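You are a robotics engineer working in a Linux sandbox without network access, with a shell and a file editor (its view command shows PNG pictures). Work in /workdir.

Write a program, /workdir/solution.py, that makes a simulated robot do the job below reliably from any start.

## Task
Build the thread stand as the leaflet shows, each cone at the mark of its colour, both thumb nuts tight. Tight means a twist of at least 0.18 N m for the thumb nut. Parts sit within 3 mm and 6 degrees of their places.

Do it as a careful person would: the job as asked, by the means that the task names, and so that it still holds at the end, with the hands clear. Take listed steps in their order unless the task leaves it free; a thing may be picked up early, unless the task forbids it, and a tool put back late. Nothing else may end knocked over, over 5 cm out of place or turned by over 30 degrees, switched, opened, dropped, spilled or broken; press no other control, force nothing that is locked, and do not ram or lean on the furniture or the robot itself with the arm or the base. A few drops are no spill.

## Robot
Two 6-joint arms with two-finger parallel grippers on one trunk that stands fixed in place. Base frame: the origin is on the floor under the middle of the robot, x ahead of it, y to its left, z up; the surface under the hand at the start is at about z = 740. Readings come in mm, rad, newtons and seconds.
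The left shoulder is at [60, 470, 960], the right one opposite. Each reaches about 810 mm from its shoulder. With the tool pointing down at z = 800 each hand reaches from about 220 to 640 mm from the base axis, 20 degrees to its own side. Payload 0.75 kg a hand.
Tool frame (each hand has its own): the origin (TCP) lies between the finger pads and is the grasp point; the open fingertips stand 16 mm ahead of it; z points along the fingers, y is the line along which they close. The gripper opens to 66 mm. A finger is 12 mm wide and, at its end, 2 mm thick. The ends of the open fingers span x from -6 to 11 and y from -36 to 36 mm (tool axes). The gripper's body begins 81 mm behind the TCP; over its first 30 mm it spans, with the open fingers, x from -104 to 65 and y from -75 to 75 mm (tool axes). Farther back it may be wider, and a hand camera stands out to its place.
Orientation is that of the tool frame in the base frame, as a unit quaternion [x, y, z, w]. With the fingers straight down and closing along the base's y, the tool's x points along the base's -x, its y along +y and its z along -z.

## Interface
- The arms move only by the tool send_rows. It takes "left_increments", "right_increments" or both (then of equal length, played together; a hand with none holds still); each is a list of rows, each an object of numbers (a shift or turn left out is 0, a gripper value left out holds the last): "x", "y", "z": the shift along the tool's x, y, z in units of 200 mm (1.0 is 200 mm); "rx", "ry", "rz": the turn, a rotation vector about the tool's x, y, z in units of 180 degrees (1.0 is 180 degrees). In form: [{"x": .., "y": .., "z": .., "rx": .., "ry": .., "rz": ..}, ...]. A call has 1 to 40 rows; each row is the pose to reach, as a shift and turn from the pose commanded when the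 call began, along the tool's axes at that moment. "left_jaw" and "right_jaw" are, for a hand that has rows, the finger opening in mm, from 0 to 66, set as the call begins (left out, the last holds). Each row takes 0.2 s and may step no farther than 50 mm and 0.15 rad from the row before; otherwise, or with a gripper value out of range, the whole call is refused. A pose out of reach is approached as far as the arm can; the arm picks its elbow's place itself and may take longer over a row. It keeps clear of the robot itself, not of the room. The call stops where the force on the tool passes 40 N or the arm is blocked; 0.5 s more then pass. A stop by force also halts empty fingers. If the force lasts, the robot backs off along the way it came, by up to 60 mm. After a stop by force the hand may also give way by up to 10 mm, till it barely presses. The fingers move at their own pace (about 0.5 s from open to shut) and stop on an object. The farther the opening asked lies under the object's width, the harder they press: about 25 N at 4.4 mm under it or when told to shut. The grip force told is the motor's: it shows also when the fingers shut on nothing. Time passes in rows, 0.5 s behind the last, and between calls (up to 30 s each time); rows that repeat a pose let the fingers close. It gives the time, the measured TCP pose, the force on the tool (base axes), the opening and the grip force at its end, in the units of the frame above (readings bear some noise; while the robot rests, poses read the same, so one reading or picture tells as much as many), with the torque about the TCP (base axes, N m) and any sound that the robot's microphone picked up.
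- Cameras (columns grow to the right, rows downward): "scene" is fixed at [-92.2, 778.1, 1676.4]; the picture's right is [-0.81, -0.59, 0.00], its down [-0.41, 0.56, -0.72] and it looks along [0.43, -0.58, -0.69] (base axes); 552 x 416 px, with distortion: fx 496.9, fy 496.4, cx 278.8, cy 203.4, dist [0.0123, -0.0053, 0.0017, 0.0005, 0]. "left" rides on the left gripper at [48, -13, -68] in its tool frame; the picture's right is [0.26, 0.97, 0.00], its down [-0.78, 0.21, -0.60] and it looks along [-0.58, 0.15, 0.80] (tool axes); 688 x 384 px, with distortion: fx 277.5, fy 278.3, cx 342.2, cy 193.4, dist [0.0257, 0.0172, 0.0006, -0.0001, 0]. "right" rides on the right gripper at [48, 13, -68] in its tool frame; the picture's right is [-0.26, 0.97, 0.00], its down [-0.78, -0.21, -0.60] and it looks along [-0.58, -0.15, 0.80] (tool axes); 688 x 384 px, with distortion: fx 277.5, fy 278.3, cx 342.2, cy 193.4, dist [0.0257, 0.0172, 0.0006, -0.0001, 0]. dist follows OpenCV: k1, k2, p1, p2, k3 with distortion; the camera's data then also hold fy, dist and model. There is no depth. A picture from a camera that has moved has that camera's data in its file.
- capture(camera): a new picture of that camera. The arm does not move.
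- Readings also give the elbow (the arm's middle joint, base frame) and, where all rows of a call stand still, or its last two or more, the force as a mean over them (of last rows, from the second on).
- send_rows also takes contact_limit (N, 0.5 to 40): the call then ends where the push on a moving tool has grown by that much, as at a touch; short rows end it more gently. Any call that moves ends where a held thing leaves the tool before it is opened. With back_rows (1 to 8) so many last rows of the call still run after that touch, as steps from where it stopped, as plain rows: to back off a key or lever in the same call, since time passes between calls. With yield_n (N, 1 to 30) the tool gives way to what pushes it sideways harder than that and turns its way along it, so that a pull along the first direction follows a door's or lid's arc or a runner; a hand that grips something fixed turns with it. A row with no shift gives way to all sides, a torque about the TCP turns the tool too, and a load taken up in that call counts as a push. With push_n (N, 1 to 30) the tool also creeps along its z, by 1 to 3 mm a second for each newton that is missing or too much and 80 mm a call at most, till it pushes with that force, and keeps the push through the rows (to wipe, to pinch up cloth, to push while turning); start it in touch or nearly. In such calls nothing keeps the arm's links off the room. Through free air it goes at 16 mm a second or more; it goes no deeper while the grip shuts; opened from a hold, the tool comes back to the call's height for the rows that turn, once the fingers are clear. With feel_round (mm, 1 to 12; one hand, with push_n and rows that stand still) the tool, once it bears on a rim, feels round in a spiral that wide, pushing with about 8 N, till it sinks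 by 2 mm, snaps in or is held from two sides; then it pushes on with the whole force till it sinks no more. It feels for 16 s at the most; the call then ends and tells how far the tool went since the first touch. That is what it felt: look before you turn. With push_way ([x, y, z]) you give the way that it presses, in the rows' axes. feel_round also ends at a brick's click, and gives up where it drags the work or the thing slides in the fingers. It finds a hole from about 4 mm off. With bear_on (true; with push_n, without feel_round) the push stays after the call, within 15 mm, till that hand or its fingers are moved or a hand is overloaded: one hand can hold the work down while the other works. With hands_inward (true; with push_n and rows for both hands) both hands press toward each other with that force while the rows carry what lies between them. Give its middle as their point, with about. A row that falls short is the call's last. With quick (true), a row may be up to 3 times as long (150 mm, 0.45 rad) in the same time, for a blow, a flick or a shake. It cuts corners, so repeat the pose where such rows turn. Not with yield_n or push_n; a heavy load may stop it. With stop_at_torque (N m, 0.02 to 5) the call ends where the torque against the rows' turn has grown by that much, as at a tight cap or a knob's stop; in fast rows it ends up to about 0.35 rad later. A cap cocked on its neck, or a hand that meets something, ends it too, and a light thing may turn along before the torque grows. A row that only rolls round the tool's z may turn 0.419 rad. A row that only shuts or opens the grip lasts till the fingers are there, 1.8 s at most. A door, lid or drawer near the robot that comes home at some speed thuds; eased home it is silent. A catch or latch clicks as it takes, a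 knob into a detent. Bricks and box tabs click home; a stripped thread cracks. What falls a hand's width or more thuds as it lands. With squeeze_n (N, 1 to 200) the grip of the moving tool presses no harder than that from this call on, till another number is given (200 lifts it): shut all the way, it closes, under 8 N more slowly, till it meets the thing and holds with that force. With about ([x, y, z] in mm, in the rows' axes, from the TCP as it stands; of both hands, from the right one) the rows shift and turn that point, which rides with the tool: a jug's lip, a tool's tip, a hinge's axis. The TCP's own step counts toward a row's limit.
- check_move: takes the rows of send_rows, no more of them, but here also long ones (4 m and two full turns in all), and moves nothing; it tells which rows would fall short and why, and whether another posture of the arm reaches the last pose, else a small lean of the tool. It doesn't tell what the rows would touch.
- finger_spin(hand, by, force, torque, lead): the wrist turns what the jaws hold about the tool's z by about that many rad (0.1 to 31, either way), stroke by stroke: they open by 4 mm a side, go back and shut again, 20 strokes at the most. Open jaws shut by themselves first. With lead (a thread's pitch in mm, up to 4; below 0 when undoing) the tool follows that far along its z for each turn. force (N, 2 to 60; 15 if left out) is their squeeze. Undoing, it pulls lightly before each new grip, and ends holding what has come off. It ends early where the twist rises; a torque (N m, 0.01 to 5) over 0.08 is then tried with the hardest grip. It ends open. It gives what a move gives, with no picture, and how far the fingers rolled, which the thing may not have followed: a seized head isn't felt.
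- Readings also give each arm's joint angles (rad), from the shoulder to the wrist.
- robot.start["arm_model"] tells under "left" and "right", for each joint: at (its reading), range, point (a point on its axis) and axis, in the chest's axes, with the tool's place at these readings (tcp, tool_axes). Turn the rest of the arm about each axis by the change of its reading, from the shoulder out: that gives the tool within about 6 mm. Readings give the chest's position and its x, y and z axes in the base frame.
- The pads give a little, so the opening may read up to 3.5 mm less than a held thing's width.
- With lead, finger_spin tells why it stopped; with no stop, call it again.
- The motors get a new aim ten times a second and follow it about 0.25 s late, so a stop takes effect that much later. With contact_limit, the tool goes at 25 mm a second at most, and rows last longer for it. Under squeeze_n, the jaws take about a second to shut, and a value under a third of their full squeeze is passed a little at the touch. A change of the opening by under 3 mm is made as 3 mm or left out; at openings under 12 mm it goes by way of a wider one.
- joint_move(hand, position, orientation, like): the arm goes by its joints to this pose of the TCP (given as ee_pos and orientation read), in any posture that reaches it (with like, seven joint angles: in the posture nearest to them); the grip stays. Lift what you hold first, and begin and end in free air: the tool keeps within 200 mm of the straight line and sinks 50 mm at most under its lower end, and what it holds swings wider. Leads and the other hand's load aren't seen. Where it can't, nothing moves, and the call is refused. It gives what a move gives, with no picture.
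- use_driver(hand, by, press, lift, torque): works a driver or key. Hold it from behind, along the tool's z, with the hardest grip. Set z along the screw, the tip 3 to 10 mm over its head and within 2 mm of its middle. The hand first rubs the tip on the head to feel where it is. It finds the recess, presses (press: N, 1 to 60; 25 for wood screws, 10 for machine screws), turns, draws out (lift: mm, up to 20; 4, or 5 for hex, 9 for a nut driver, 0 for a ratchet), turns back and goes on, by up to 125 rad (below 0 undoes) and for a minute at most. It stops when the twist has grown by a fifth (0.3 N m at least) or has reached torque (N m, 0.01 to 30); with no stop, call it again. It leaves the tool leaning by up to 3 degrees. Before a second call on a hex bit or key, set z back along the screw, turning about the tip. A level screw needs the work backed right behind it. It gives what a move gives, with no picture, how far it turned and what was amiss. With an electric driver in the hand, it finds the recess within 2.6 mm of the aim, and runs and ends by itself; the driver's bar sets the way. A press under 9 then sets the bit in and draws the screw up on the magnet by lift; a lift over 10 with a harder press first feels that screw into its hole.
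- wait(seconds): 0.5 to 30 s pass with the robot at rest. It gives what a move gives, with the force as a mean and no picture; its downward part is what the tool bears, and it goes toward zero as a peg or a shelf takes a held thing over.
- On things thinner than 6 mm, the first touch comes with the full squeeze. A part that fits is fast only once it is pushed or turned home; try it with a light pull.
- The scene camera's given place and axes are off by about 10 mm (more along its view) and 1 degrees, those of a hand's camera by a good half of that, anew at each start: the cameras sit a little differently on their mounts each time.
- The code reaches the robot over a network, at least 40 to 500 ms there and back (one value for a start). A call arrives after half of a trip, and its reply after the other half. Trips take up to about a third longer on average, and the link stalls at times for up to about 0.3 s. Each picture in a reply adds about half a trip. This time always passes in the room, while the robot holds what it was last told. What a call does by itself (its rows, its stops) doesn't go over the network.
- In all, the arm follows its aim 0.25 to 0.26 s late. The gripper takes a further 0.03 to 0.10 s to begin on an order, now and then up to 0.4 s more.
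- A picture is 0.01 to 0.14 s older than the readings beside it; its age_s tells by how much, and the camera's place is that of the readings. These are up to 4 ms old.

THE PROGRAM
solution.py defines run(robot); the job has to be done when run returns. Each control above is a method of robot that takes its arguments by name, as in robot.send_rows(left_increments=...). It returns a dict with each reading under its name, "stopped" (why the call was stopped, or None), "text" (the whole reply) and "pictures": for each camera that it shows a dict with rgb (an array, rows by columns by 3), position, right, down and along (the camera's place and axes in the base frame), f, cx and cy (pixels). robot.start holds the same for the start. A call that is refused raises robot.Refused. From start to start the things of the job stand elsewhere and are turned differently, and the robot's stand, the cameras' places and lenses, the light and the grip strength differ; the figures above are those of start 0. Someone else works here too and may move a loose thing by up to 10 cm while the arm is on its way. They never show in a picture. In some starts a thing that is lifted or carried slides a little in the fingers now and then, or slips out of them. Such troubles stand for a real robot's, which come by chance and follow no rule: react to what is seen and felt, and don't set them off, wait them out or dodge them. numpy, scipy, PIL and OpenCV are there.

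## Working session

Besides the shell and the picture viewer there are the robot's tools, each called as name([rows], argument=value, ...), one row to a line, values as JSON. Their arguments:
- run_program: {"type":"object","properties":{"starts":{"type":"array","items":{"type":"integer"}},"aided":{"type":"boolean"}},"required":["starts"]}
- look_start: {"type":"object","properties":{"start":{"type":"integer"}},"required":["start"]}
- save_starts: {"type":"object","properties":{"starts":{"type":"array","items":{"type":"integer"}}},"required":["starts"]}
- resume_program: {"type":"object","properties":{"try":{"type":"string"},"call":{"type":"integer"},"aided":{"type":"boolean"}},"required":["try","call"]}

Start 0 reads:
time_s: 0.0
left_ee_pos: [363.6, 668.1, 995.2]
left_orientation: [0.0, 1.0, -0.01, -0.016]
left_wrist_force: [0.6, 0.0, 0.4]
left_wrist_torque: [-0.03, -0.03, -0.01]
left_finger_gap: 66.0
left_gripper_force: 0.0
left_joint angles: [-0.578, 0.056, 0.0, 1.721, -0.002, 1.403, -0.578]
left_elbow: [124.2, 512.1, 1256.1]
right_ee_pos: [396.8, -291.4, 1083.0]
right_orientation: [-0.002, 1.0, -0.003, -0.004]
right_wrist_force: [0.5, -0.5, 0.0]
right_wrist_torque: [-0.03, -0.01, -0.01]
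right_finger_gap: 66.0
right_gripper_force: 0.1
right_joint angles: [0.487, 0.086, 0.0, 1.389, 0.0, 1.679, 0.483]
right_elbow: [135.1, -430.0, 1254.0]
chest position: [-0.1, 0.0, 960.0]
chest axes: [[1.0, 0.0, 0.0], [0.0, 1.0, 0.0], [0.0, 0.0, 1.0]]
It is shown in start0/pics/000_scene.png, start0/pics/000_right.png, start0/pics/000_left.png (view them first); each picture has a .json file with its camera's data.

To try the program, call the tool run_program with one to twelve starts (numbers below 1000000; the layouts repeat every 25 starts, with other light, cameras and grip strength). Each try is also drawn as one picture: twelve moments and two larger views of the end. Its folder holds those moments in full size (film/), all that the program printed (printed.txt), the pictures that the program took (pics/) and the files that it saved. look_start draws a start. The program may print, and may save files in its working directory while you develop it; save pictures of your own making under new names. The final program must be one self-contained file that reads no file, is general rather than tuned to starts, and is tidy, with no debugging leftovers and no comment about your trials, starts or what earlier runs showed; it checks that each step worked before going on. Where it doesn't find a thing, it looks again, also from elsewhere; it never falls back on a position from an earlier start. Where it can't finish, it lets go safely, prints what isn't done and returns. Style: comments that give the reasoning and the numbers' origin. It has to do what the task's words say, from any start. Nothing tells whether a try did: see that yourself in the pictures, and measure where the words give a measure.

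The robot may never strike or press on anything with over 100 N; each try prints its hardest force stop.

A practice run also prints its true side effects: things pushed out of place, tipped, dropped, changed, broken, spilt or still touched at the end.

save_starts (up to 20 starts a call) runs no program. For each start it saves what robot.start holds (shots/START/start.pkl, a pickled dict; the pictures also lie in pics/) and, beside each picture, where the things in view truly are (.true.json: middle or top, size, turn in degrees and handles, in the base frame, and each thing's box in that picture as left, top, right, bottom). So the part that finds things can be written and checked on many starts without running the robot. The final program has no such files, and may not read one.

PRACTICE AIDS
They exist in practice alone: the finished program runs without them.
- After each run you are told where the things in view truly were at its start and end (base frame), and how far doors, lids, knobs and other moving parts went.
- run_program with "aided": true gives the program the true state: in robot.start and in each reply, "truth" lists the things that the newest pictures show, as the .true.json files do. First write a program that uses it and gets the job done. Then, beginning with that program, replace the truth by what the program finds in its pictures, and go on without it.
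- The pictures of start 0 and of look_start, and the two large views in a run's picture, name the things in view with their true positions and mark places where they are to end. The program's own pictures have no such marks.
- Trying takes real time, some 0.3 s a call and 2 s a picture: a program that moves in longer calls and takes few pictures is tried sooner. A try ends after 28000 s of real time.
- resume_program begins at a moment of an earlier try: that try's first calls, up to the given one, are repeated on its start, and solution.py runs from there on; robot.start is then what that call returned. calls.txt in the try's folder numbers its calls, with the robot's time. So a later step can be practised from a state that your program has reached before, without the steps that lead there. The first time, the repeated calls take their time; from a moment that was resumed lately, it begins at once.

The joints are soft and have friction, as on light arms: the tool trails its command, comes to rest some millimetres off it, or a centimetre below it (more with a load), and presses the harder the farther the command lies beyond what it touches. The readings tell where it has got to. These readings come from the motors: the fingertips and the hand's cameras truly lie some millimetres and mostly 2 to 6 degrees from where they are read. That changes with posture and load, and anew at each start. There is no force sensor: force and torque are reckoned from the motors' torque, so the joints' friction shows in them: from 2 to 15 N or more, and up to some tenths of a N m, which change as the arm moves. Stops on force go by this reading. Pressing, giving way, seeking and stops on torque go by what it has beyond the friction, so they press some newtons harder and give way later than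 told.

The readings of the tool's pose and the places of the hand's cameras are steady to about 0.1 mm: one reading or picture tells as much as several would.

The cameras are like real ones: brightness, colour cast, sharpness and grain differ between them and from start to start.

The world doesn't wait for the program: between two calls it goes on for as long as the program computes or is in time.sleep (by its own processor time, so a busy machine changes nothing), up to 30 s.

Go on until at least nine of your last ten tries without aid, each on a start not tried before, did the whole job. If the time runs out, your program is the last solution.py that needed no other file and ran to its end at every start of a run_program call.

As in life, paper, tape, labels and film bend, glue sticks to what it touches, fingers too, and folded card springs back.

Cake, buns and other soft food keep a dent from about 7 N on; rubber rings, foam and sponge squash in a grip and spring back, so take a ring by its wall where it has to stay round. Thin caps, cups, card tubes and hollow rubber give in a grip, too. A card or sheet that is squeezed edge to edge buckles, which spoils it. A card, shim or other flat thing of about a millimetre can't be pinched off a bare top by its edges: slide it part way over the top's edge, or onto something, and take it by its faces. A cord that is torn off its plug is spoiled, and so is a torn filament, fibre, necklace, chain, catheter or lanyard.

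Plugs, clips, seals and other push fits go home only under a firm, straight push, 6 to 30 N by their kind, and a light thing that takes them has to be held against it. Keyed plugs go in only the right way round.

```bash
cd /workdir; ls -laR . | head -50; for f in start0/pics/*.json; do echo $f; cat $f; echo; done; nproc; free -g; python3 --version; pip list 2>/dev/null
```

```text
.:
total 16
drwxr-xr-x  4 agent agent 4096 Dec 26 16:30 .
drwxr-xr-x 22 root  root  4096 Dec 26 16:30 ..
drwxr-xr-x  2 agent agent 4096 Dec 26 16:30 pics
drwxr-xr-x  3 agent agent 4096 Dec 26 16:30 start0

./pics:
total 8
drwxr-xr-x 2 agent agent 4096 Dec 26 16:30 .
drwxr-xr-x 4 agent agent 4096 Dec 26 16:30 ..

./start0:
total 12
drwxr-xr-x 3 agent agent 4096 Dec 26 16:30 .
drwxr-xr-x 4 agent agent 4096 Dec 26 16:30 ..
drwxr-xr-x 2 agent agent 4096 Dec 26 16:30 pics

./start0/pics:
total 1100
drwxr-xr-x 2 agent agent   4096 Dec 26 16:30 .
drwxr-xr-x 3 agent agent   4096 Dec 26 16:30 ..
-rw-r--r-- 1 agent agent    272 Jan  1  1970 000_left.json
-rw-r--r-- 1 agent agent 299509 Jan  1  1970 000_left.png
-rw-r--r-- 1 agent agent    276 Jan  1  1970 000_right.json
-rw-r--r-- 1 agent agent 416022 Jan  1  1970 000_right.png
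-rw-r--r-- 1 agent agent    274 Jan  1  1970 000_scene.json
-rw-r--r-- 1 agent agent 384345 Jan  1  1970 000_scene.png
start0/pics/000_left.json
{"position": [317.3, 658.0, 1064.8], "right": [-0.2573, 0.9663, -0.0098], "down": [0.7939, 0.2172, 0.568], "along": [0.551, 0.1384, -0.823], "f": 277.5, "cx": 342.2, "cy": 193.4, "fy": 278.3, "dist": [0.0257, 0.0172, 0.0006, -0.0001, 0], "model": "radial", "age_s": 0.025}
start0/pics/000_right.json
{"position": [350.7, -278.6, 1151.6], "right": [0.2522, 0.9676, -0.0066], "down": [0.7822, -0.1998, 0.5901], "along": [0.5697, -0.154, -0.8072], "f": 277.5, "cx": 342.2, "cy": 193.4, "fy": 278.3, "dist": [0.0257, 0.0172, 0.0006, -0.0001, 0], "model": "radial", "age_s": 0.023}
start0/pics/000_scene.json
{"position": [-92.2, 778.1, 1676.4], "right": [-0.8056, -0.5925, 0.0], "down": [-0.4111, 0.559, -0.7201], "along": [0.4267, -0.5801, -0.6939], "f": 496.9, "cx": 278.8, "cy": 203.4, "fy": 496.4, "dist": [0.0123, -0.0053, 0.0017, 0.0005, 0], "model": "radial", "age_s": 0.064}
2
               total        used        free      shared  buff/cache   available
Mem:               3           0           3           0           0           3
Swap:              0           0           0
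Python 3.13.15
```

View /workdir/start0/pics/000_scene.png

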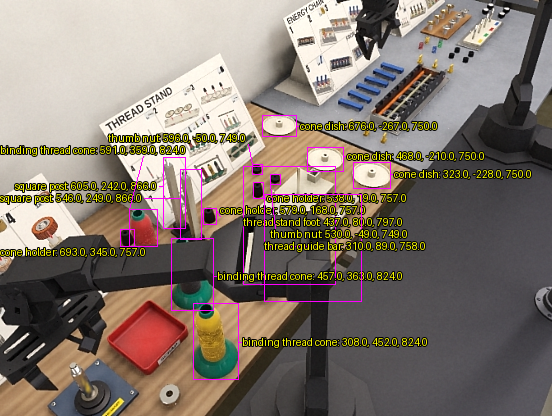

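View /workdir/start0/pics/000_right.png

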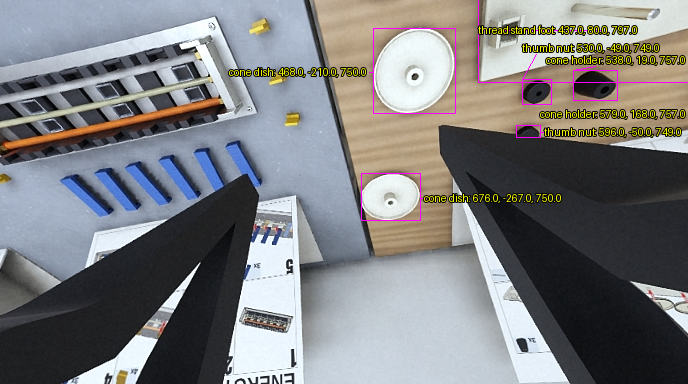

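View /workdir/start0/pics/000_left.png

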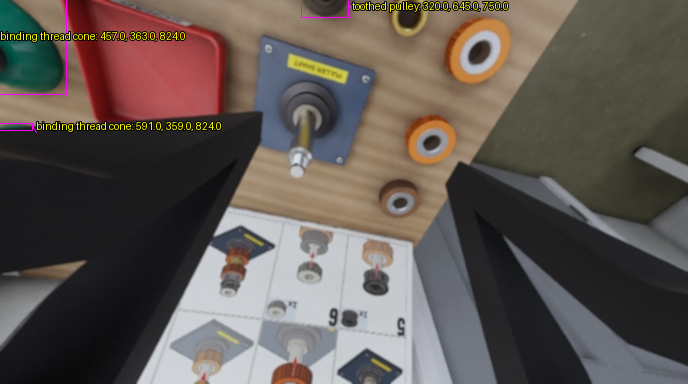

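save_starts(starts=[0,1,2,3,4,5,6,7,8,9,10,11,12,13,14,15,16,17,18,19])

```text
shots/0: start.pkl, pics/000_scene.true.json, pics/000_right.true.json, pics/000_left.true.json
shots/1: start.pkl, pics/000_scene.true.json, pics/000_right.true.json, pics/000_left.true.json
shots/2: start.pkl, pics/000_scene.true.json, pics/000_right.true.json, pics/000_left.true.json
shots/3: start.pkl, pics/000_scene.true.json, pics/000_right.true.json, pics/000_left.true.json
shots/4: start.pkl, pics/000_scene.true.json, pics/000_right.true.json, pics/000_left.true.json
shots/5: start.pkl, pics/000_scene.true.json, pics/000_right.true.json, pics/000_left.true.json
shots/6: start.pkl, pics/000_scene.true.json, pics/000_right.true.json, pics/000_left.true.json
shots/7: start.pkl, pics/000_scene.true.json, pics/000_right.true.json, pics/000_left.true.json
shots/8: start.pkl, pics/000_scene.true.json, pics/000_right.true.json, pics/000_left.true.json
shots/9: start.pkl, pics/000_scene.true.json, pics/000_right.true.json, pics/000_left.true.json
shots/10: start.pkl, pics/000_scene.true.json, pics/000_right.true.json, pics/000_left.true.json
shots/11: start.pkl, pics/000_scene.true.json, pics/000_right.true.json, pics/000_left.true.json
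shots/12: start.pkl, pics/000_scene.true.json, pics/000_right.true.json, pics/000_left.true.json
shots/13: start.pkl, pics/000_scene.true.json, pics/000_right.true.json, pics/000_left.true.json
shots/14: start.pkl, pics/000_scene.true.json, pics/000_right.true.json, pics/000_left.true.json
shots/15: start.pkl, pics/000_scene.true.json, pics/000_right.true.json, pics/000_left.true.json
shots/16: start.pkl, pics/000_scene.true.json, pics/000_right.true.json, pics/000_left.true.json
shots/17: start.pkl, pics/000_scene.true.json, pics/000_right.true.json, pics/000_left.true.json
shots/18: start.pkl, pics/000_scene.true.json, pics/000_right.true.json, pics/000_left.true.json
shots/19: start.pkl, pics/000_scene.true.json, pics/000_right.true.json, pics/000_left.true.json
```

look_start(start=1)

```text
time_s: 0.0
left_ee_pos: [344.8, 82.0, 1036.5]
left_orientation: [0.001, 1.0, 0.005, -0.003]
left_wrist_force: [0.2, 0.2, 0.1]
left_wrist_torque: [-0.01, -0.02, -0.03]
left_finger_gap: 65.9
left_gripper_force: 0.1
left_joint angles: [0.937, 0.457, 0.0, 1.004, 0.0, 1.695, 0.935]
left_elbow: [169.9, 320.1, 1202.9]
right_ee_pos: [411.7, -285.1, 1035.0]
right_orientation: [-0.001, 1.0, -0.004, -0.005]
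right_wrist_force: [0.4, -0.2, -0.3]
right_wrist_torque: [0.0, -0.03, -0.02]
right_finger_gap: 65.9
right_gripper_force: 0.0
right_joint angles: [0.483, 0.138, 0.0, 1.482, 0.0, 1.536, 0.48]
right_elbow: [149.2, -422.9, 1249.0]
chest position: [0.1, -0.1, 960.1]
chest axes: [[1.0, 0.0, 0.0], [0.0, 1.0, 0.0], [0.0, 0.0, 1.0]]
pictures: runs/002_start1/pics/000_scene.png, runs/002_start1/pics/000_right.png, runs/002_start1/pics/000_left.png
```

```bash
cd /workdir; ls -R shots/0 runs; cat shots/0/pics/000_scene.true.json; echo; python3 -c "
import pickle
d=pickle.load(open('shots/0/start.pkl','rb'))
for k,v in d.items():
    if k!='pictures': print(k, v)
    else:
        for c,p in v.items(): print(c, {a:(b if a!='rgb' else b.shape) for a,b in p.items()})
"; python3 -c "
import numpy, scipy, cv2, PIL; print(numpy.__version__, scipy.__version__, cv2.__version__, PIL.__version__)"; which gcc g++ cc; python3 -c "import torch"; python3 -c "import matplotlib"; python3 -c "import sklearn"; python3 -c "import numba"
```

```text
runs:
002_start1

runs/002_start1:
pics

runs/002_start1/pics:
000_left.json
000_left.png
000_right.json
000_right.png
000_scene.json
000_scene.png

shots/0:
pics
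start.pkl

shots/0/pics:
000_left.json
000_left.png
000_left.true.json
000_right.json
000_right.png
000_right.true.json
000_scene.json
000_scene.png
000_scene.true.json
{"time_s": 0.0, "things": [{"name": "thread stand foot", "centre": [437.0, 80.0, 797.0], "size": [410.0, 116.0, 115.0], "yaw": -89.0, "tilt": 0, "foot_top_z": [740.0, 855.0], "box": [243, 166, 335, 284]}, {"name": "square post", "centre": [546.0, 249.0, 866.0], "size": [16.0, 16.0, 237.0], "yaw": -96.0, "tilt": 0, "foot_top_z": [748.0, 985.0], "box": [180, 169, 201, 239]}, {"name": "square post", "centre": [605.0, 242.0, 866.0], "size": [16.0, 16.0, 237.0], "yaw": -96.0, "tilt": 0, "foot_top_z": [748.0, 985.0], "box": [163, 157, 185, 228]}, {"name": "cone dish", "centre": [323.0, -228.0, 750.0], "size": [108.0, 108.0, 21.0], "yaw": -86.0, "tilt": 0, "foot_top_z": [740.0, 761.0], "box": [353, 162, 390, 188]}, {"name": "cone holder", "centre": [693.0, 345.0, 757.0], "size": [30.0, 30.0, 34.0], "yaw": -140.0, "tilt": 0, "foot_top_z": [740.0, 774.0], "box": [120, 229, 134, 246]}, {"name": "binding thread cone", "centre": [591.0, 359.0, 824.0], "size": [94.0, 94.0, 168.0], "yaw": -97.0, "tilt": 0, "foot_top_z": [740.0, 908.0], "box": [129, 209, 157, 246]}, {"name": "cone dish", "centre": [468.0, -210.0, 750.0], "size": [108.0, 108.0, 21.0], "yaw": -80.0, "tilt": 0, "foot_top_z": [740.0, 761.0], "box": [307, 147, 343, 171]}, {"name": "cone holder", "centre": [538.0, 19.0, 757.0], "size": [30.0, 30.0, 34.0], "yaw": 100.0, "tilt": 0, "foot_top_z": [740.0, 774.0], "box": [253, 182, 263, 198]}, {"name": "binding thread cone", "centre": [308.0, 452.0, 824.0], "size": [94.0, 94.0, 168.0], "yaw": 95.0, "tilt": 0, "foot_top_z": [740.0, 908.0], "box": [193, 303, 238, 379]}, {"name": "cone dish", "centre": [676.0, -267.0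, 750.0], "size": [108.0, 108.0, 21.0], "yaw": 31.0, "tilt": 0, "foot_top_z": [740.0, 761.0], "box": [262, 115, 296, 136]}, {"name": "cone holder", "centre": [579.0, 168.0, 757.0], "size": [30.0, 30.0, 34.0], "yaw": 109.0, "tilt": 0, "foot_top_z": [740.0, 774.0], "box": [203, 208, 216, 224]}, {"name": "binding thread cone", "centre": [457.0, 363.0, 824.0], "size": [94.0, 94.0, 168.0], "yaw": 6.0, "tilt": 0, "foot_top_z": [740.0, 908.0], "box": [171, 238, 213, 310]}, {"name": "thread guide bar", "centre": [310.0, 89.0, 758.0], "size": [404.0, 24.0, 8.0], "yaw": -91.0, "tilt": 0, "foot_top_z": [754.0, 762.0], "box": [264, 194, 361, 301]}, {"name": "thumb nut", "centre": [596.0, -50.0, 749.0], "size": [28.0, 28.0, 19.0], "yaw": -114.0, "tilt": 0, "foot_top_z": [740.0, 759.0], "box": [252, 164, 262, 174]}, {"name": "thumb nut", "centre": [530.0, -49.0, 749.0], "size": [28.0, 28.0, 19.0], "yaw": 83.0, "tilt": 0, "foot_top_z": [740.0, 759.0], "box": [270, 174, 280, 184]}, {"name": "toothed pulley", "centre": [320.0, 645.0, 750.0], "size": [45.0, 45.0, 21.0], "yaw": -90.0, "tilt": 0, "foot_top_z": [740.0, 761.0]}]}
stopped None
text time_s: 0.0
left_ee_pos: [363.6, 668.1, 995.2]
left_orientation: [0.0, 1.0, -0.01, -0.016]
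left_wrist_force: [0.6, 0.0, 0.4]
left_wrist_torque: [-0.03, -0.03, -0.01]
left_finger_gap: 66.0
left_gripper_force: 0.0
left_joint angles: [-0.578, 0.056, 0.0, 1.721, -0.002, 1.403, -0.578]
left_elbow: [124.2, 512.1, 1256.1]
right_ee_pos: [396.8, -291.4, 1083.0]
right_orientation: [-0.002, 1.0, -0.003, -0.004]
right_wrist_force: [0.5, -0.5, 0.0]
right_wrist_torque: [-0.03, -0.01, -0.01]
right_finger_gap: 66.0
right_gripper_force: 0.1
right_joint angles: [0.487, 0.086, 0.0, 1.389, 0.0, 1.679, 0.483]
right_elbow: [135.1, -430.0, 1254.0]
chest position: [-0.1, 0.0, 960.0]
chest axes: [[1.0, 0.0, 0.0], [0.0, 1.0, 0.0], [0.0, 0.0, 1.0]]
time_s 0.0
left_ee_pos [363.6, 668.1, 995.2]
left_orientation [0.0, 1.0, -0.01, -0.016]
left_wrist_force [0.6, 0.0, 0.4]
left_wrist_torque [-0.03, -0.03, -0.01]
left_finger_gap 66.0
left_gripper_force 0.0
left_joint angles [-0.578, 0.056, 0.0, 1.721, -0.002, 1.403, -0.578]
left_elbow [124.2, 512.1, 1256.1]
right_ee_pos [396.8, -291.4, 1083.0]
right_orientation [-0.002, 1.0, -0.003, -0.004]
right_wrist_force [0.5, -0.5, 0.0]
right_wrist_torque [-0.03, -0.01, -0.01]
right_finger_gap 66.0
right_gripper_force 0.1
right_joint angles [0.487, 0.086, 0.0, 1.389, 0.0, 1.679, 0.483]
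right_elbow [135.1, -430.0, 1254.0]
chest position [-0.1, 0.0, 960.0]
chest axes [[1.0, 0.0, 0.0], [0.0, 1.0, 0.0], [0.0, 0.0, 1.0]]
scene {'position': array([ -92.2,  778.1, 1676.4]), 'right': array([-0.8056, -0.5925,  0.    ]), 'down': array([-0.4111,  0.559 , -0.7201]), 'along': array([ 0.4267, -0.5801, -0.6939]), 'f': 496.9, 'cx': 278.8, 'cy': 203.4, 'fy': 496.4, 'dist': array([ 0.0123, -0.0053,  0.0017,  0.0005,  0.    ]), 'model': 'radial', 'age_s': 0.064, 'rgb': (416, 552, 3)}
right {'position': array([ 350.7, -278.6, 1151.6]), 'right': array([ 0.2522,  0.9676, -0.0066]), 'down': array([ 0.7822, -0.1998,  0.5901]), 'along': array([ 0.5697, -0.154 , -0.8072]), 'f': 277.5, 'cx': 342.2, 'cy': 193.4, 'fy': 278.3, 'dist': array([ 0.0257,  0.0172,  0.0006, -0.0001,  0.    ]), 'model': 'radial', 'age_s': 0.023, 'rgb': (384, 688, 3)}
left {'position': array([ 317.3,  658. , 1064.8]), 'right': array([-0.2573,  0.9663, -0.0098]), 'down': array([0.7939, 0.2172, 0.568 ]), 'along': array([ 0.551 ,  0.1384, -0.823 ]), 'f': 277.5, 'cx': 342.2, 'cy': 193.4, 'fy': 278.3, 'dist': array([ 0.0257,  0.0172,  0.0006, -0.0001,  0.    ]), 'model': 'radial', 'age_s': 0.025, 'rgb': (384, 688, 3)}
arm_model {'left': {'at': [-0.57788, 0.05585, 0.0, 1.72055, -0.00087, 1.40272, -0.57823], 'range': [[-3.05433, 3.05433], [-1.81514, 1.22173], [0.0, 0.0], [0.03491, 3.10669], [-3.05433, 3.05433], [-1.8326, 2.19911], [-3.05433, 3.05433]], 'point': [[60.0, 470.0, -48.0], [60.0, 470.0, 0.0], [60.0, 470.0, 0.0], [123.8, 511.6, 296.2], [287.8, 618.6, 255.4], [369.8, 672.0, 234.9], [366.5, 670.0, 130.3]], 'axis': [[0.0, 0.0, -1.0], [-0.5462, 0.8377, 0.0], [0.0, 0.0, 0.0], [-0.5462, 0.8377, 0.0], [-0.82, -0.5347, 0.2042], [-0.5461, 0.8378, 0.0009], [0.0319, 0.0198, 0.9993]], 'slides': [False, False, False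, False, False, False, False], 'tcp': [363.5, 668.1, 35.3], 'tool_axes': [[-0.9995, 0.0, 0.0312], [-0.0006, 0.9998, -0.0197], [-0.0311, -0.0198, -0.9993]]}, 'right': {'at': [0.48764, 0.08535, 0.0, 1.38893, 0.0, 1.67848, 0.48381], 'range': [[-3.05433, 3.05433], [-1.81514, 1.22173], [0.0, 0.0], [0.03491, 3.10669], [-3.05433, 3.05433], [-1.8326, 2.19911], [-3.05433, 3.05433]], 'point': [[60.0, -470.0, -48.1], [60.0, -470.0, 0.0], [60.0, -470.0, 0.0], [135.0, -430.2, 293.8], [310.9, -336.9, 313.1], [398.8, -290.3, 322.8], [397.8, -290.9, 218.0]], 'axis': [[0.0, 0.0, 1.0], [-0.4686, 0.8834, 0.0], [0.0, 0.0, 0.0], [-0.4686, 0.8834, 0.0], [0.8793, 0.4664, 0.0964], [-0.4686, 0.8834, 0.0], [-0.0098, -0.0053, -0.9999]], 'slides': [False, False, False, False, False, False, False], 'tcp': [396.9, -291.4, 123.0], 'tool_axes': [[-1.0, -0.003, 0.009], [-0.0031, 1.0, -0.0052], [-0.009, -0.0053, -0.9999]]}}
2.3.5 1.16.1 4.12.0 12.3.0which: no gcc in (/usr/local/sbin:/usr/local/bin:/usr/sbin:/usr/bin:/sbin:/bin)
which: no g++ in (/usr/local/sbin:/usr/local/bin:/usr/sbin:/usr/bin:/sbin:/bin)
which: no cc in (/usr/local/sbin:/usr/local/bin:/usr/sbin:/usr/bin:/sbin:/bin)
Traceback (most recent call last):
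  File "<string>", line 1, in <module>
    import torch
ModuleNotFoundError: No module named 'torch'
Traceback (most recent call last):
  File "<string>", line 1, in <module>
    import matplotlib
ModuleNotFoundError: No module named 'matplotlib'
Traceback (most recent call last):
  File "<string>", line 1, in <module>
    import sklearn
ModuleNotFoundError: No module named 'sklearn'
Traceback (most recent call last):
  File "<string>", line 1, in <module>
    import numba
ModuleNotFoundError: No module named 'numba'
```

View /workdir/runs/002_start1/pics/000_scene.png

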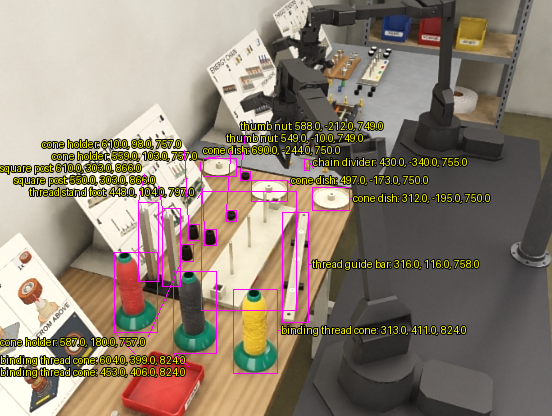

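View /workdir/runs/002_start1/pics/000_left.png

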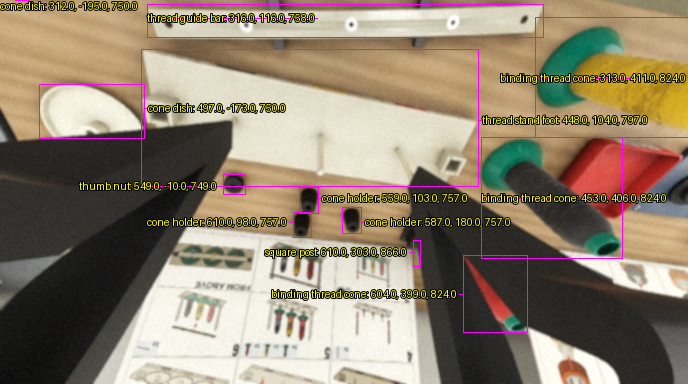

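```bash
cd /workdir; mkdir -p v tools; cat > tools/mont.py <<'EOF'
import sys, cv2, numpy as np
def mont(imgs, cols, scale=1.0, labels=None):
    h=max(i.shape[0] for i in imgs); w=max(i.shape[1] for i in imgs)
    rows=(len(imgs)+cols-1)//cols
    out=np.zeros((rows*h,cols*w,3),np.uint8)
    for k,i in enumerate(imgs):
        r,c=divmod(k,cols); out[r*h:r*h+i.shape[0],c*w:c*w+i.shape[1]]=i
    if scale!=1: out=cv2.resize(out,None,fx=scale,fy=scale,interpolation=cv2.INTER_CUBIC if scale>1 else cv2.INTER_AREA)
    if labels:
        for k,l in enumerate(labels):
            r,c=divmod(k,cols); cv2.putText(out,str(l),(int(c*w*scale)+4,int(r*h*scale)+16),0,0.5,(0,0,0),3);cv2.putText(out,str(l),(int(c*w*scale)+4,int(r*h*scale)+16),0,0.5,(0,255,255),1)
    return out
if __name__=='__main__':
    out=sys.argv[1]; cols=int(sys.argv[2]); sc=float(sys.argv[3])
    fs=sys.argv[4:]
    cv2.imwrite(out,mont([cv2.imread(f) for f in fs],cols,sc,[f.split('/')[-1][:-4] for f in fs]))
EOF
python3 - <<'EOF'
import pickle,cv2,sys
sys.path.insert(0,'tools')
from mont import mont
ims=[]
for s in range(20):
    d=pickle.load(open(f'shots/{s}/start.pkl','rb'))
    ims.append(d['pictures']['scene']['rgb'][:,:,::-1])
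    print(s,d['left_ee_pos'],d['right_ee_pos'],d['pictures']['scene']['position'],d['pictures']['scene']['along'],d['pictures']['scene']['f'],d['pictures']['left']['f'], d['chest position'], d['arm_model']['left']['point'][1])
cv2.imwrite('v/a.png',mont(ims[:9],3,1,range(9)))
cv2.imwrite('v/b.png',cv2.resize(ims[1][80:400,40:400],None,fx=3.5,fy=3.5,interpolation=cv2.INTER_CUBIC))
import json
for s in range(20):
    t={}
    for c in ['scene','left','right']:
        for x in json.load(open(f'shots/{s}/pics/000_{c}.true.json'))['things']:
            t[(x['name'],tuple(x['centre']))]=x
    print(s)
    for n in ['thread stand foot','thread guide bar','square post','cone dish','cone holder','thumb nut','binding thread cone']:
        print('   ',n,[(int(x['centre'][0]),int(x['centre'][1]),int(x['yaw'])) if n[:6] in('thread','square') else (int(x['centre'][0]),int(x['centre'][1])) for k,x in t.items() if k[0]==n], set(tuple(x['size']) for k,x in t.items() if k[0]==n) if s<3 else '')
EOF
```

```text
0 [363.6, 668.1, 995.2] [396.8, -291.4, 1083.0] [ -92.2  778.1 1676.4] [ 0.4267 -0.5801 -0.6939] 496.9 277.5 [-0.1, 0.0, 960.0] [60.0, 470.0, 0.0]
1 [344.8, 82.0, 1036.5] [411.7, -285.1, 1035.0] [  19.  1142.3 1679.5] [ 0.2673 -0.7726 -0.5759] 563.1 277.5 [0.1, -0.1, 960.1] [60.0, 470.0, 0.0]
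2 [348.3, 693.9, 1071.0] [371.5, -192.5, 1010.5] [ 101.8  768.2 1806.1] [ 0.2192 -0.5281 -0.8204] 414.8 277.5 [-0.1, 0.0, 959.7] [60.0, 470.0, 0.0]
3 [306.8, 177.4, 1108.3] [337.0, -108.0, 1009.5] [  90.9  794.4 1628.9] [ 0.2719 -0.5947 -0.7565] 434.9 277.5 [0.0, 0.1, 960.1] [60.0, 470.0, 0.0]
4 [371.5, 658.8, 1055.0] [362.7, -208.7, 1055.3] [-131.4  892.1 2000. ] [ 0.3476 -0.5514 -0.7583] 563.1 277.5 [-0.0, -0.1, 959.9] [60.0, 470.0, 0.0]
5 [344.8, 695.9, 1043.4] [328.3, -132.5, 1032.5] [ -10.6  632.2 1780.4] [ 0.3825 -0.5032 -0.7749] 533.3 277.5 [0.1, -0.1, 960.1] [60.0, 470.0, 0.0]
6 [340.8, 97.4, 1009.7] [312.5, -166.2, 1065.3] [ -98.9  914.8 1870.2] [ 0.3647 -0.599  -0.7129] 563.1 277.5 [-0.1, -0.0, 960.1] [60.0, 470.0, 0.0]
7 [309.1, 173.6, 1110.8] [329.4, -129.5, 1009.7] [-390.7 1387.5 1827.4] [ 0.4352 -0.716  -0.5458] 563.1 277.5 [-0.2, 0.1, 959.9] [60.0, 470.0, 0.0]
8 [288.1, 36.4, 1060.1] [361.3, -211.2, 1045.0] [-1.5000e+00  5.8570e+02  1.6131e+03] [ 0.4043 -0.5438 -0.7354] 447.4 277.5 [0.1, -0.0, 959.9] [60.0, 470.0, 0.0]
9 [340.9, 95.4, 1041.9] [350.5, -227.3, 1041.6] [ -15.8  843.8 1426.7] [ 0.3668 -0.7085 -0.603 ] 563.1 277.5 [-0.0, 0.2, 959.9] [60.0, 470.0, 0.0]
10 [346.5, 72.8, 1008.8] [333.9, -252.2, 1058.7] [  96.4  667.2 1643.8] [ 0.2751 -0.6053 -0.747 ] 459.7 277.5 [-0.0, -0.0, 959.9] [60.0, 470.0, 0.0]
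11 [364.5, 666.4, 995.7] [294.4, -197.1, 1101.1] [  81.6  925.1 1624.8] [ 0.2402 -0.6941 -0.6786] 477.6 277.5 [-0.0, -0.2, 960.0] [60.0, 470.0, 0.0]
12 [367.8, 661.4, 995.1] [349.0, -231.3, 1065.3] [ 117.5  780.7 1756.9] [ 0.2057 -0.5663 -0.7981] 406.6 277.5 [-0.1, -0.1, 959.9] [60.0, 470.0, 0.0]
13 [319.9, 725.1, 1053.8] [315.0, -162.0, 1041.8] [-256.  -365.3 1436.4] [ 0.6456  0.5143 -0.5646] 508.9 277.5 [-0.1, -0.0, 959.9] [60.0, 470.0, 0.0]
14 [337.8, 105.2, 1009.5] [396.7, -308.8, 1068.5] [ 148.1  768.3 1623.6] [ 0.2099 -0.6308 -0.747 ] 427.3 277.5 [-0.0, -0.0, 960.1] [60.0, 470.0, 0.0]
15 [321.5, 149.4, 1059.4] [340.4, -96.0, 1009.1] [  67.3  833.8 1556.6] [ 0.2893 -0.67   -0.6836] 488.1 277.5 [-0.0, -0.1, 960.0] [60.0, 470.0, 0.0]
16 [365.5, 667.2, 1024.3] [353.0, -224.7, 1067.9] [  61.2  822.2 1713.6] [ 0.2676 -0.6133 -0.7431] 443.3 277.5 [0.1, -0.1, 959.9] [60.0, 470.0, 0.0]
17 [342.5, 91.6, 1032.5] [304.4, -181.7, 1102.4] [ 209.5 -735.5 1442.1] [ 0.2282  0.7661 -0.6009] 518.3 277.5 [-0.1, 0.1, 959.9] [60.0, 470.0, 0.0]
18 [309.5, 173.2, 1103.8] [260.6, -127.5, 1096.4] [ 133.4  802.6 1605.5] [ 0.2464 -0.6433 -0.7249] 467.3 277.5 [-0.0, 0.2, 960.0] [60.0, 470.0, 0.0]
19 [341.0, 94.8, 1029.3] [368.1, -252.4, 1038.4] [ -48.4 -404.  1597.2] [ 0.461   0.4055 -0.7893] 467.6 277.5 [-0.1, -0.1, 959.9] [60.0, 470.0, 0.0]
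0
    thread stand foot [(437, 80, -89)] {(410.0, 116.0, 115.0)}
    thread guide bar [(310, 89, -91)] {(404.0, 24.0, 8.0)}
    square post [(546, 249, -96), (605, 242, -96)] {(16.0, 16.0, 237.0)}
    cone dish [(323, -228), (468, -210), (676, -267)] {(108.0, 108.0, 21.0)}
    cone holder [(693, 345), (538, 19), (579, 168)] {(30.0, 30.0, 34.0)}
    thumb nut [(596, -50), (530, -49)] {(28.0, 28.0, 19.0)}
    binding thread cone [(591, 359), (308, 452), (457, 363)] {(94.0, 94.0, 168.0)}
1
    thread stand foot [(448, 104, -91)] {(410.0, 116.0, 115.0)}
    thread guide bar [(316, 116, -78)] {(404.0, 24.0, 8.0)}
    square post [(550, 303, -90), (610, 303, -90)] {(16.0, 16.0, 237.0)}
    cone dish [(312, -195), (497, -173), (690, -244)] {(108.0, 108.0, 21.0)}
    cone holder [(559, 103), (587, 180), (610, 98)] {(30.0, 30.0, 34.0)}
    thumb nut [(549, -10), (588, -212)] {(28.0, 28.0, 19.0)}
    binding thread cone [(604, 399), (313, 411), (453, 406)] {(94.0, 94.0, 168.0)}
2
    thread stand foot [(435, 118, -88)] {(410.0, 116.0, 115.0)}
    thread guide bar [(305, 117, -93)] {(404.0, 24.0, 8.0)}
    square post [(550, 303, -90), (610, 303, -90)] {(16.0, 16.0, 237.0)}
    cone dish [(300, -193), (484, -193), (699, -199)] {(108.0, 108.0, 21.0)}
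    cone holder [(550, 183), (610, 148), (538, 2)] {(30.0, 30.0, 34.0)}
    thumb nut [(569, 80), (562, -56)] {(28.0, 28.0, 19.0)}
    binding thread cone [(654, 403), (315, 416), (485, 419)] {(94.0, 94.0, 168.0)}
3
    thread stand foot [(426, 158, -91)] 
    thread guide bar [(302, 191, -95)] 
    square post [(549, 356, -86), (609, 360, -86)] 
    cone dish [(319, -122), (485, -137), (647, -124)] 
    cone holder [(555, 284), (562, 200), (571, 141)] 
    thumb nut [(565, 48), (560, -40)] 
    binding thread cone [(616, 466), (290, 504), (477, 460)] 
4
    thread stand foot [(426, 68, -91)] 
    thread guide bar [(294, 48, -91)] 
    square post [(527, 237, -92), (587, 236, -92)] 
    cone dish [(325, -241), (478, -241), (651, -236)] 
    cone holder [(555, 329), (555, 93), (590, -6)] 
    thumb nut [(529, -71), (578, -122)] 
    binding thread cone [(665, 356), (296, 429), (429, 370)] 
5
    thread stand foot [(444, 115, -87)] 
    thread guide bar [(323, 116, -91)] 
    square post [(550, 303, -90), (610, 303, -90)] 
    cone dish [(324, -191), (469, -165), (616, -199)] 
    cone holder [(574, 250), (548, 113), (607, 134)] 
    thumb nut [(552, 38), (607, 35)] 
    binding thread cone [(687, 415), (307, 387), (447, 416)] 
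6
    thread stand foot [(423, 106, -90)] 
    thread guide bar [(310, 135, -82)] 
    square post [(548, 285, -83), (608, 293, -83)] 
    cone dish [(327, -178), (475, -174), (659, -254)] 
    cone holder [(523, 175), (565, 12), (605, 111)] 
    thumb nut [(540, -88), (604, -81)] 
    binding thread cone [(672, 408), (309, 437), (473, 401)] 
7
    thread stand foot [(450, 168, -90)] 
    thread guide bar [(338, 167, -88)] 
    square post [(550, 353, -90), (610, 353, -90)] 
    cone dish [(324, -135), (471, -149), (638, -141)] 
    cone holder [(605, 119), (597, 206), (275, -34)] 
    thumb nut [(554, 67), (567, 13)] 
    binding thread cone [(592, 457), (316, 460), (445, 462)] 
8
    thread stand foot [(442, 63, -91)] 
    thread guide bar [(317, 59, -95)] 
    square post [(545, 254, -95), (605, 249, -95)] 
    cone dish [(375, -239), (532, -221), (698, -255)] 
    cone holder [(555, 168), (559, 64), (555, -8)] 
    thumb nut [(561, -72), (543, -122)] 
    binding thread cone [(620, 355), (316, 354), (487, 367)] 
9
    thread stand foot [(429, 72, -88)] 
    thread guide bar [(318, 137, -90)] 
    square post [(546, 217, -55), (595, 252, -55)] 
    cone dish [(340, -226), (475, -224), (621, -259)] 
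    cone holder [(590, 91), (604, -42), (555, 23)] 
    thumb nut [(537, -68), (582, -137)] 
    binding thread cone [(619, 352), (303, 452), (429, 358)] 
10
    thread stand foot [(436, 61, -92)] 
    thread guide bar [(304, 57, -86)] 
    square post [(541, 213, -104), (600, 198, -104)] 
    cone dish [(313, -229), (471, -222), (691, -251)] 
    cone holder [(557, 136), (607, 77), (540, 42)] 
    thumb nut [(537, -21), (554, -84)] 
    binding thread cone [(629, 337), (335, 358), (493, 368)] 
11
    thread stand foot [(439, 69, -90)] 
    thread guide bar [(333, 67, -87)] 
    square post [(539, 247, -92), (599, 245, -92)] 
    cone dish [(329, -227), (493, -211), (660, -246)] 
    cone holder [(672, 301), (542, 64), (604, 3)] 
    thumb nut [(550, -15), (542, -119)] 
    binding thread cone [(580, 350), (335, 358), (460, 358)] 
12
    thread stand foot [(442, 57, -89)] 
    thread guide bar [(315, 69, -85)] 
    square post [(539, 260, -91), (599, 259, -91)] 
    cone dish [(315, -244), (519, -232), (720, -239)] 
    cone holder [(578, 183), (690, 344), (599, 129)] 
    thumb nut [(558, 29), (582, -123)] 
    binding thread cone [(579, 380), (335, 358), (460, 358)] 
13
    thread stand foot [(444, 164, -88)] 
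    thread guide bar [(287, 174, -89)] 
    square post [(547, 319, -85), (607, 325, -85)] 
    cone dish [(302, -165), (457, -135), (669, -133)] 
    cone holder [(712, 416), (560, 171), (546, 250)] 
    thumb nut [(576, -8), (569, -80)] 
    binding thread cone [(593, 448), (288, 505), (459, 449)] 
14
    thread stand foot [(436, 68, -86)] 
    thread guide bar [(300, 91, -87)] 
    square post [(550, 253, -90), (610, 253, -90)] 
    cone dish [(329, -227), (478, -243), (626, -240)] 
    cone holder [(549, 200), (562, 133), (548, -2)] 
    thumb nut [(568, -59), (588, -140)] 
    binding thread cone [(593, 360), (286, 447), (429, 354)] 
15
    thread stand foot [(400, 168, -90)] 
    thread guide bar [(297, 156, -92)] 
    square post [(500, 353, -90), (560, 353, -90)] 
    cone dish [(293, -136), (424, -125), (580, -148)] 
    cone holder [(527, 246), (515, 160), (545, 105)] 
    thumb nut [(517, 40), (514, -14)] 
    binding thread cone [(585, 461), (285, 458), (409, 456)] 
16
    thread stand foot [(429, 82, -90)] 
    thread guide bar [(307, 70, -96)] 
    square post [(539, 212, -73), (596, 229, -73)] 
    cone dish [(331, -237), (475, -219), (722, -255)] 
    cone holder [(714, 331), (594, 61), (593, -262)] 
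    thumb nut [(596, -9), (585, -122)] 
    binding thread cone [(583, 378), (302, 413), (460, 358)] 
17
    thread stand foot [(430, 56, -90)] 
    thread guide bar [(293, 127, -91)] 
    square post [(547, 253, -97), (606, 246, -97)] 
    cone dish [(333, -228), (495, -235), (645, -250)] 
    cone holder [(546, 116), (707, 355), (536, 32)] 
    thumb nut [(568, -44), (597, -97)] 
    binding thread cone [(580, 367), (292, 416), (448, 356)] 
18
    thread stand foot [(429, 155, -93)] 
    thread guide bar [(309, 171, -94)] 
    square post [(534, 344, -86), (593, 347, -86)] 
    cone dish [(331, -133), (466, -136), (649, -158)] 
    cone holder [(581, 218), (684, 398), (588, 129)] 
    thumb nut [(577, 65), (593, -23)] 
    binding thread cone [(584, 451), (335, 458), (460, 435)] 
19
    thread stand foot [(451, 63, -91)] 
    thread guide bar [(318, 71, -84)] 
    square post [(550, 253, -90), (610, 253, -90)] 
    cone dish [(309, -234), (463, -229), (605, -241)] 
    cone holder [(581, 131), (573, 58), (561, -16)] 
    thumb nut [(571, -67), (575, -123)] 
    binding thread cone [(700, 366), (343, 357), (517, 349)] 
```

View /workdir/v/a.png

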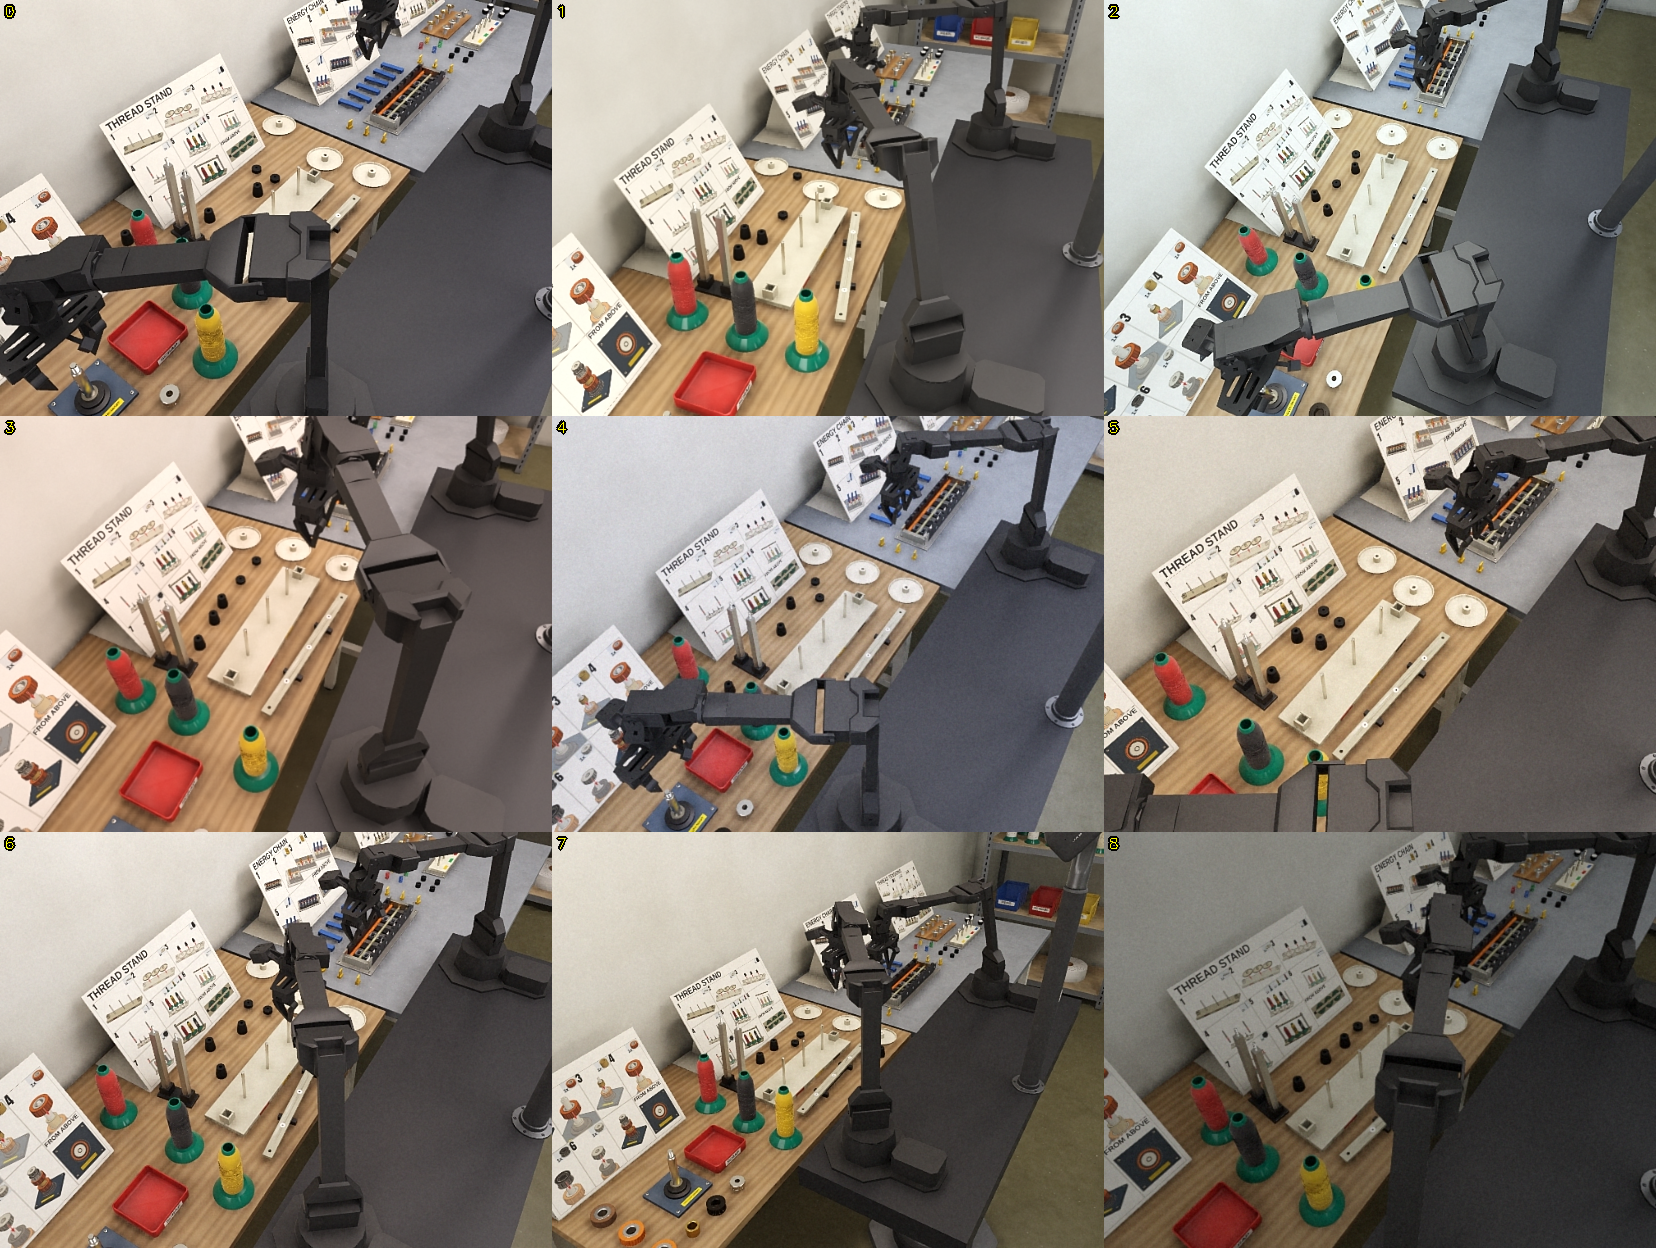

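View /workdir/v/b.png

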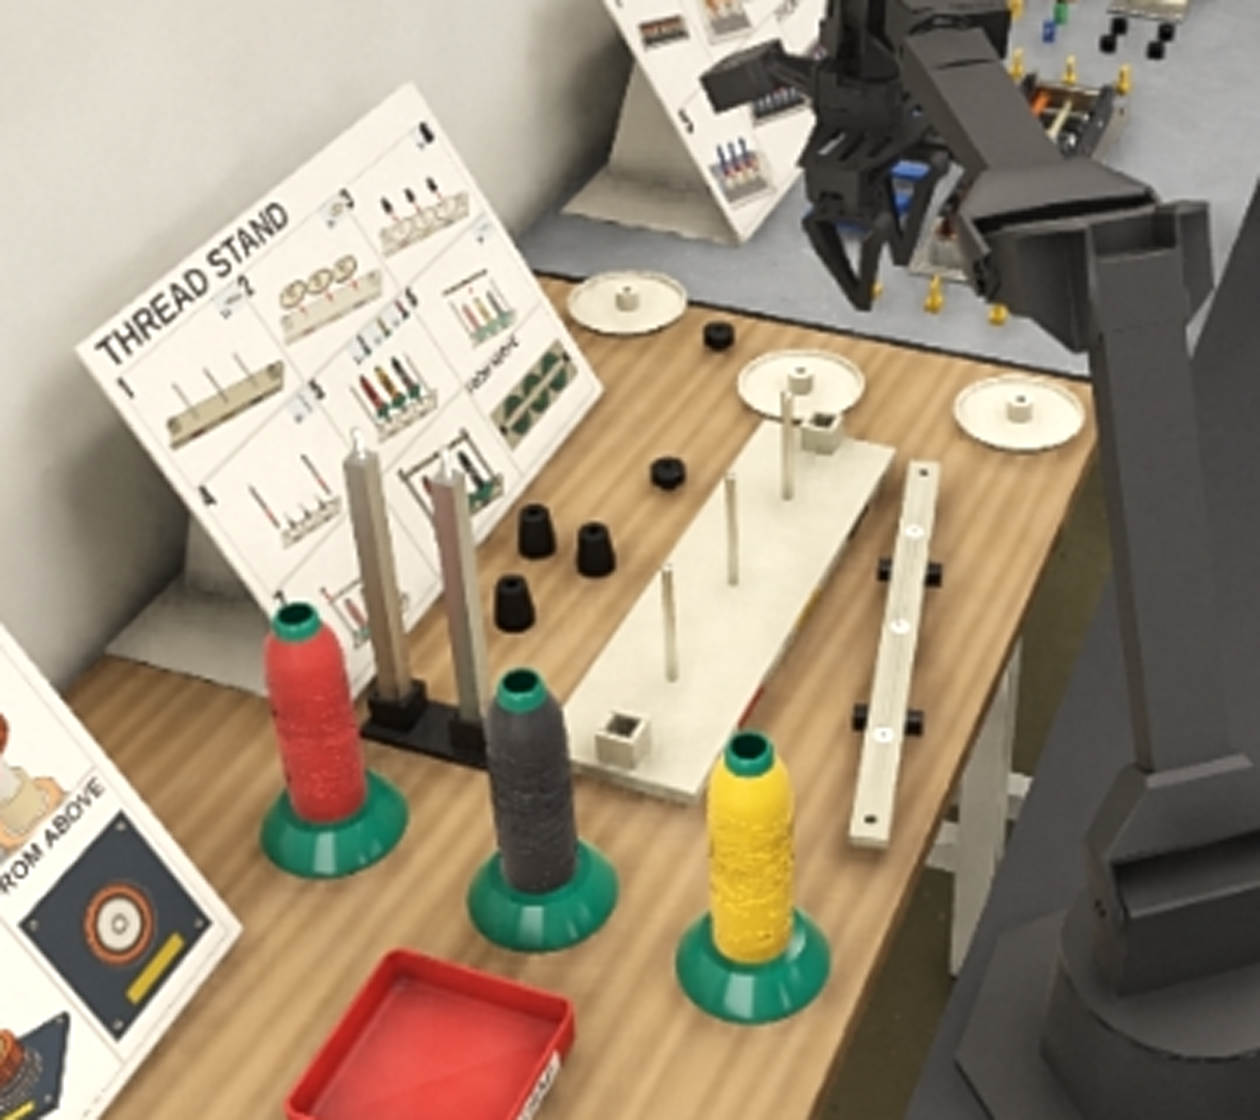

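```bash
cd /workdir; cat > tools/base.py <<'EOF'
import numpy as np, cv2, json, pickle, time
from scipy.spatial.transform import Rotation as Rot
np.set_printoptions(precision=2, suppress=True, linewidth=160)
def tool_R(azim, lean, roll=0.0):
    """fingers down, leaning outward along azimuth (deg) by lean (deg)"""
    R0=np.diag([-1.,1,-1])
    return Rot.from_euler('z',azim,degrees=True).as_matrix()@Rot.from_euler('y',-lean,degrees=True).as_matrix()@R0@Rot.from_euler('z',roll,degrees=True).as_matrix()
class Hand:
    def __init__(s,robot,side,log):
        s.r=robot; s.side=side; s.log=log; s.take(robot.start); s.cp=s.p.copy(); s.cR=s.R.copy()
    def take(s,o):
        s.o=o; s.p=np.array(o[s.side+'_ee_pos']); s.R=Rot.from_quat(o[s.side+'_orientation']).as_matrix()
    def rows(s,p,R,step=30,ang=0.12,hold=0):
        d=s.cR.T@(np.array(p,float)-s.cp); w=Rot.from_matrix(s.cR.T@R).as_rotvec()
        n=int(max(1,np.ceil(np.linalg.norm(d)/step),np.ceil(np.linalg.norm(w)/ang)))
        out=[]
        for k in list(range(1,n+1))+[n]*hold:
            t=k/n; out.append(dict(zip(('x','y','z','rx','ry','rz'),map(float,np.r_[d*t/200,w*t/np.pi]))))
        return out
    def go(s,p,R=None,jaw=None,step=30,ang=0.12,hold=0,**kw):
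        R=s.cR if R is None else R
        a={s.side+'_increments':s.rows(p,R,step,ang,hold)}
        if jaw is not None: a[s.side+'_jaw']=jaw
        t=time.time()
        o=s.r.send_rows(**a,**kw); s.take(o); s.cp=np.array(p,float); s.cR=R
        print(s.side,'go',s.cp,'err',s.p-s.cp,np.degrees(Rot.from_matrix(s.R@s.cR.T).as_rotvec()),'F',o[s.side+'_wrist_force'],'gap',o[s.side+'_finger_gap'],o['stopped'],list(o.get('pictures',{})),'t',o['time_s'],'real %.1f'%(time.time()-t))
        s.log.append(('go',s.side,s.cp,s.cR,o))
        return o
    def snap(s,cam=None):
        t=time.time()
        o=s.r.capture(camera=cam or s.side); s.log.append(('snap',cam or s.side,s.cp,s.cR,o)); print('snap',list(o['pictures']),'real %.1f'%(time.time()-t)); return o
EOF
cat > tools/e1.py <<'EOF'
def run(robot):
    import os,sys
    print(os.getcwd(), os.listdir('.'), os.path.exists('/workdir/tools'), [m for m in dir(robot) if m[0]!='_'])
    log=[]
    L=Hand(robot,'left',log); Rr=Hand(robot,'right',log)
    o=L.go([450,100,1060],tool_R(-20,15)); print(o['text']); print({k:v for k,v in o.items() if k not in('text','pictures')})
    o=L.snap(); print(o['text'])
    L.go([560,100,1040],tool_R(-10,15)); L.snap()
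    L.go([640,170,1030],tool_R(-10,15)); L.snap()
    L.go([640,60,1030],tool_R(-10,25)); L.snap()
    L.go([640,-20,1030],tool_R(-10,35)); L.snap()
    L.go([620,60,930],tool_R(-10,25)); L.snap()
    L.go([620,160,930],tool_R(-10,25)); L.snap()
    L.go([450,100,1060],tool_R(-20,15))
    L.go([300,100,900],tool_R(0,0)); L.snap()
    L.go([330,100,830],tool_R(0,15)); L.snap()
    L.snap('scene')
    pickle.dump(log,open('log.pkl','wb'))
EOF
cat tools/base.py tools/e1.py > solution.py
```

```text
(no output)
```

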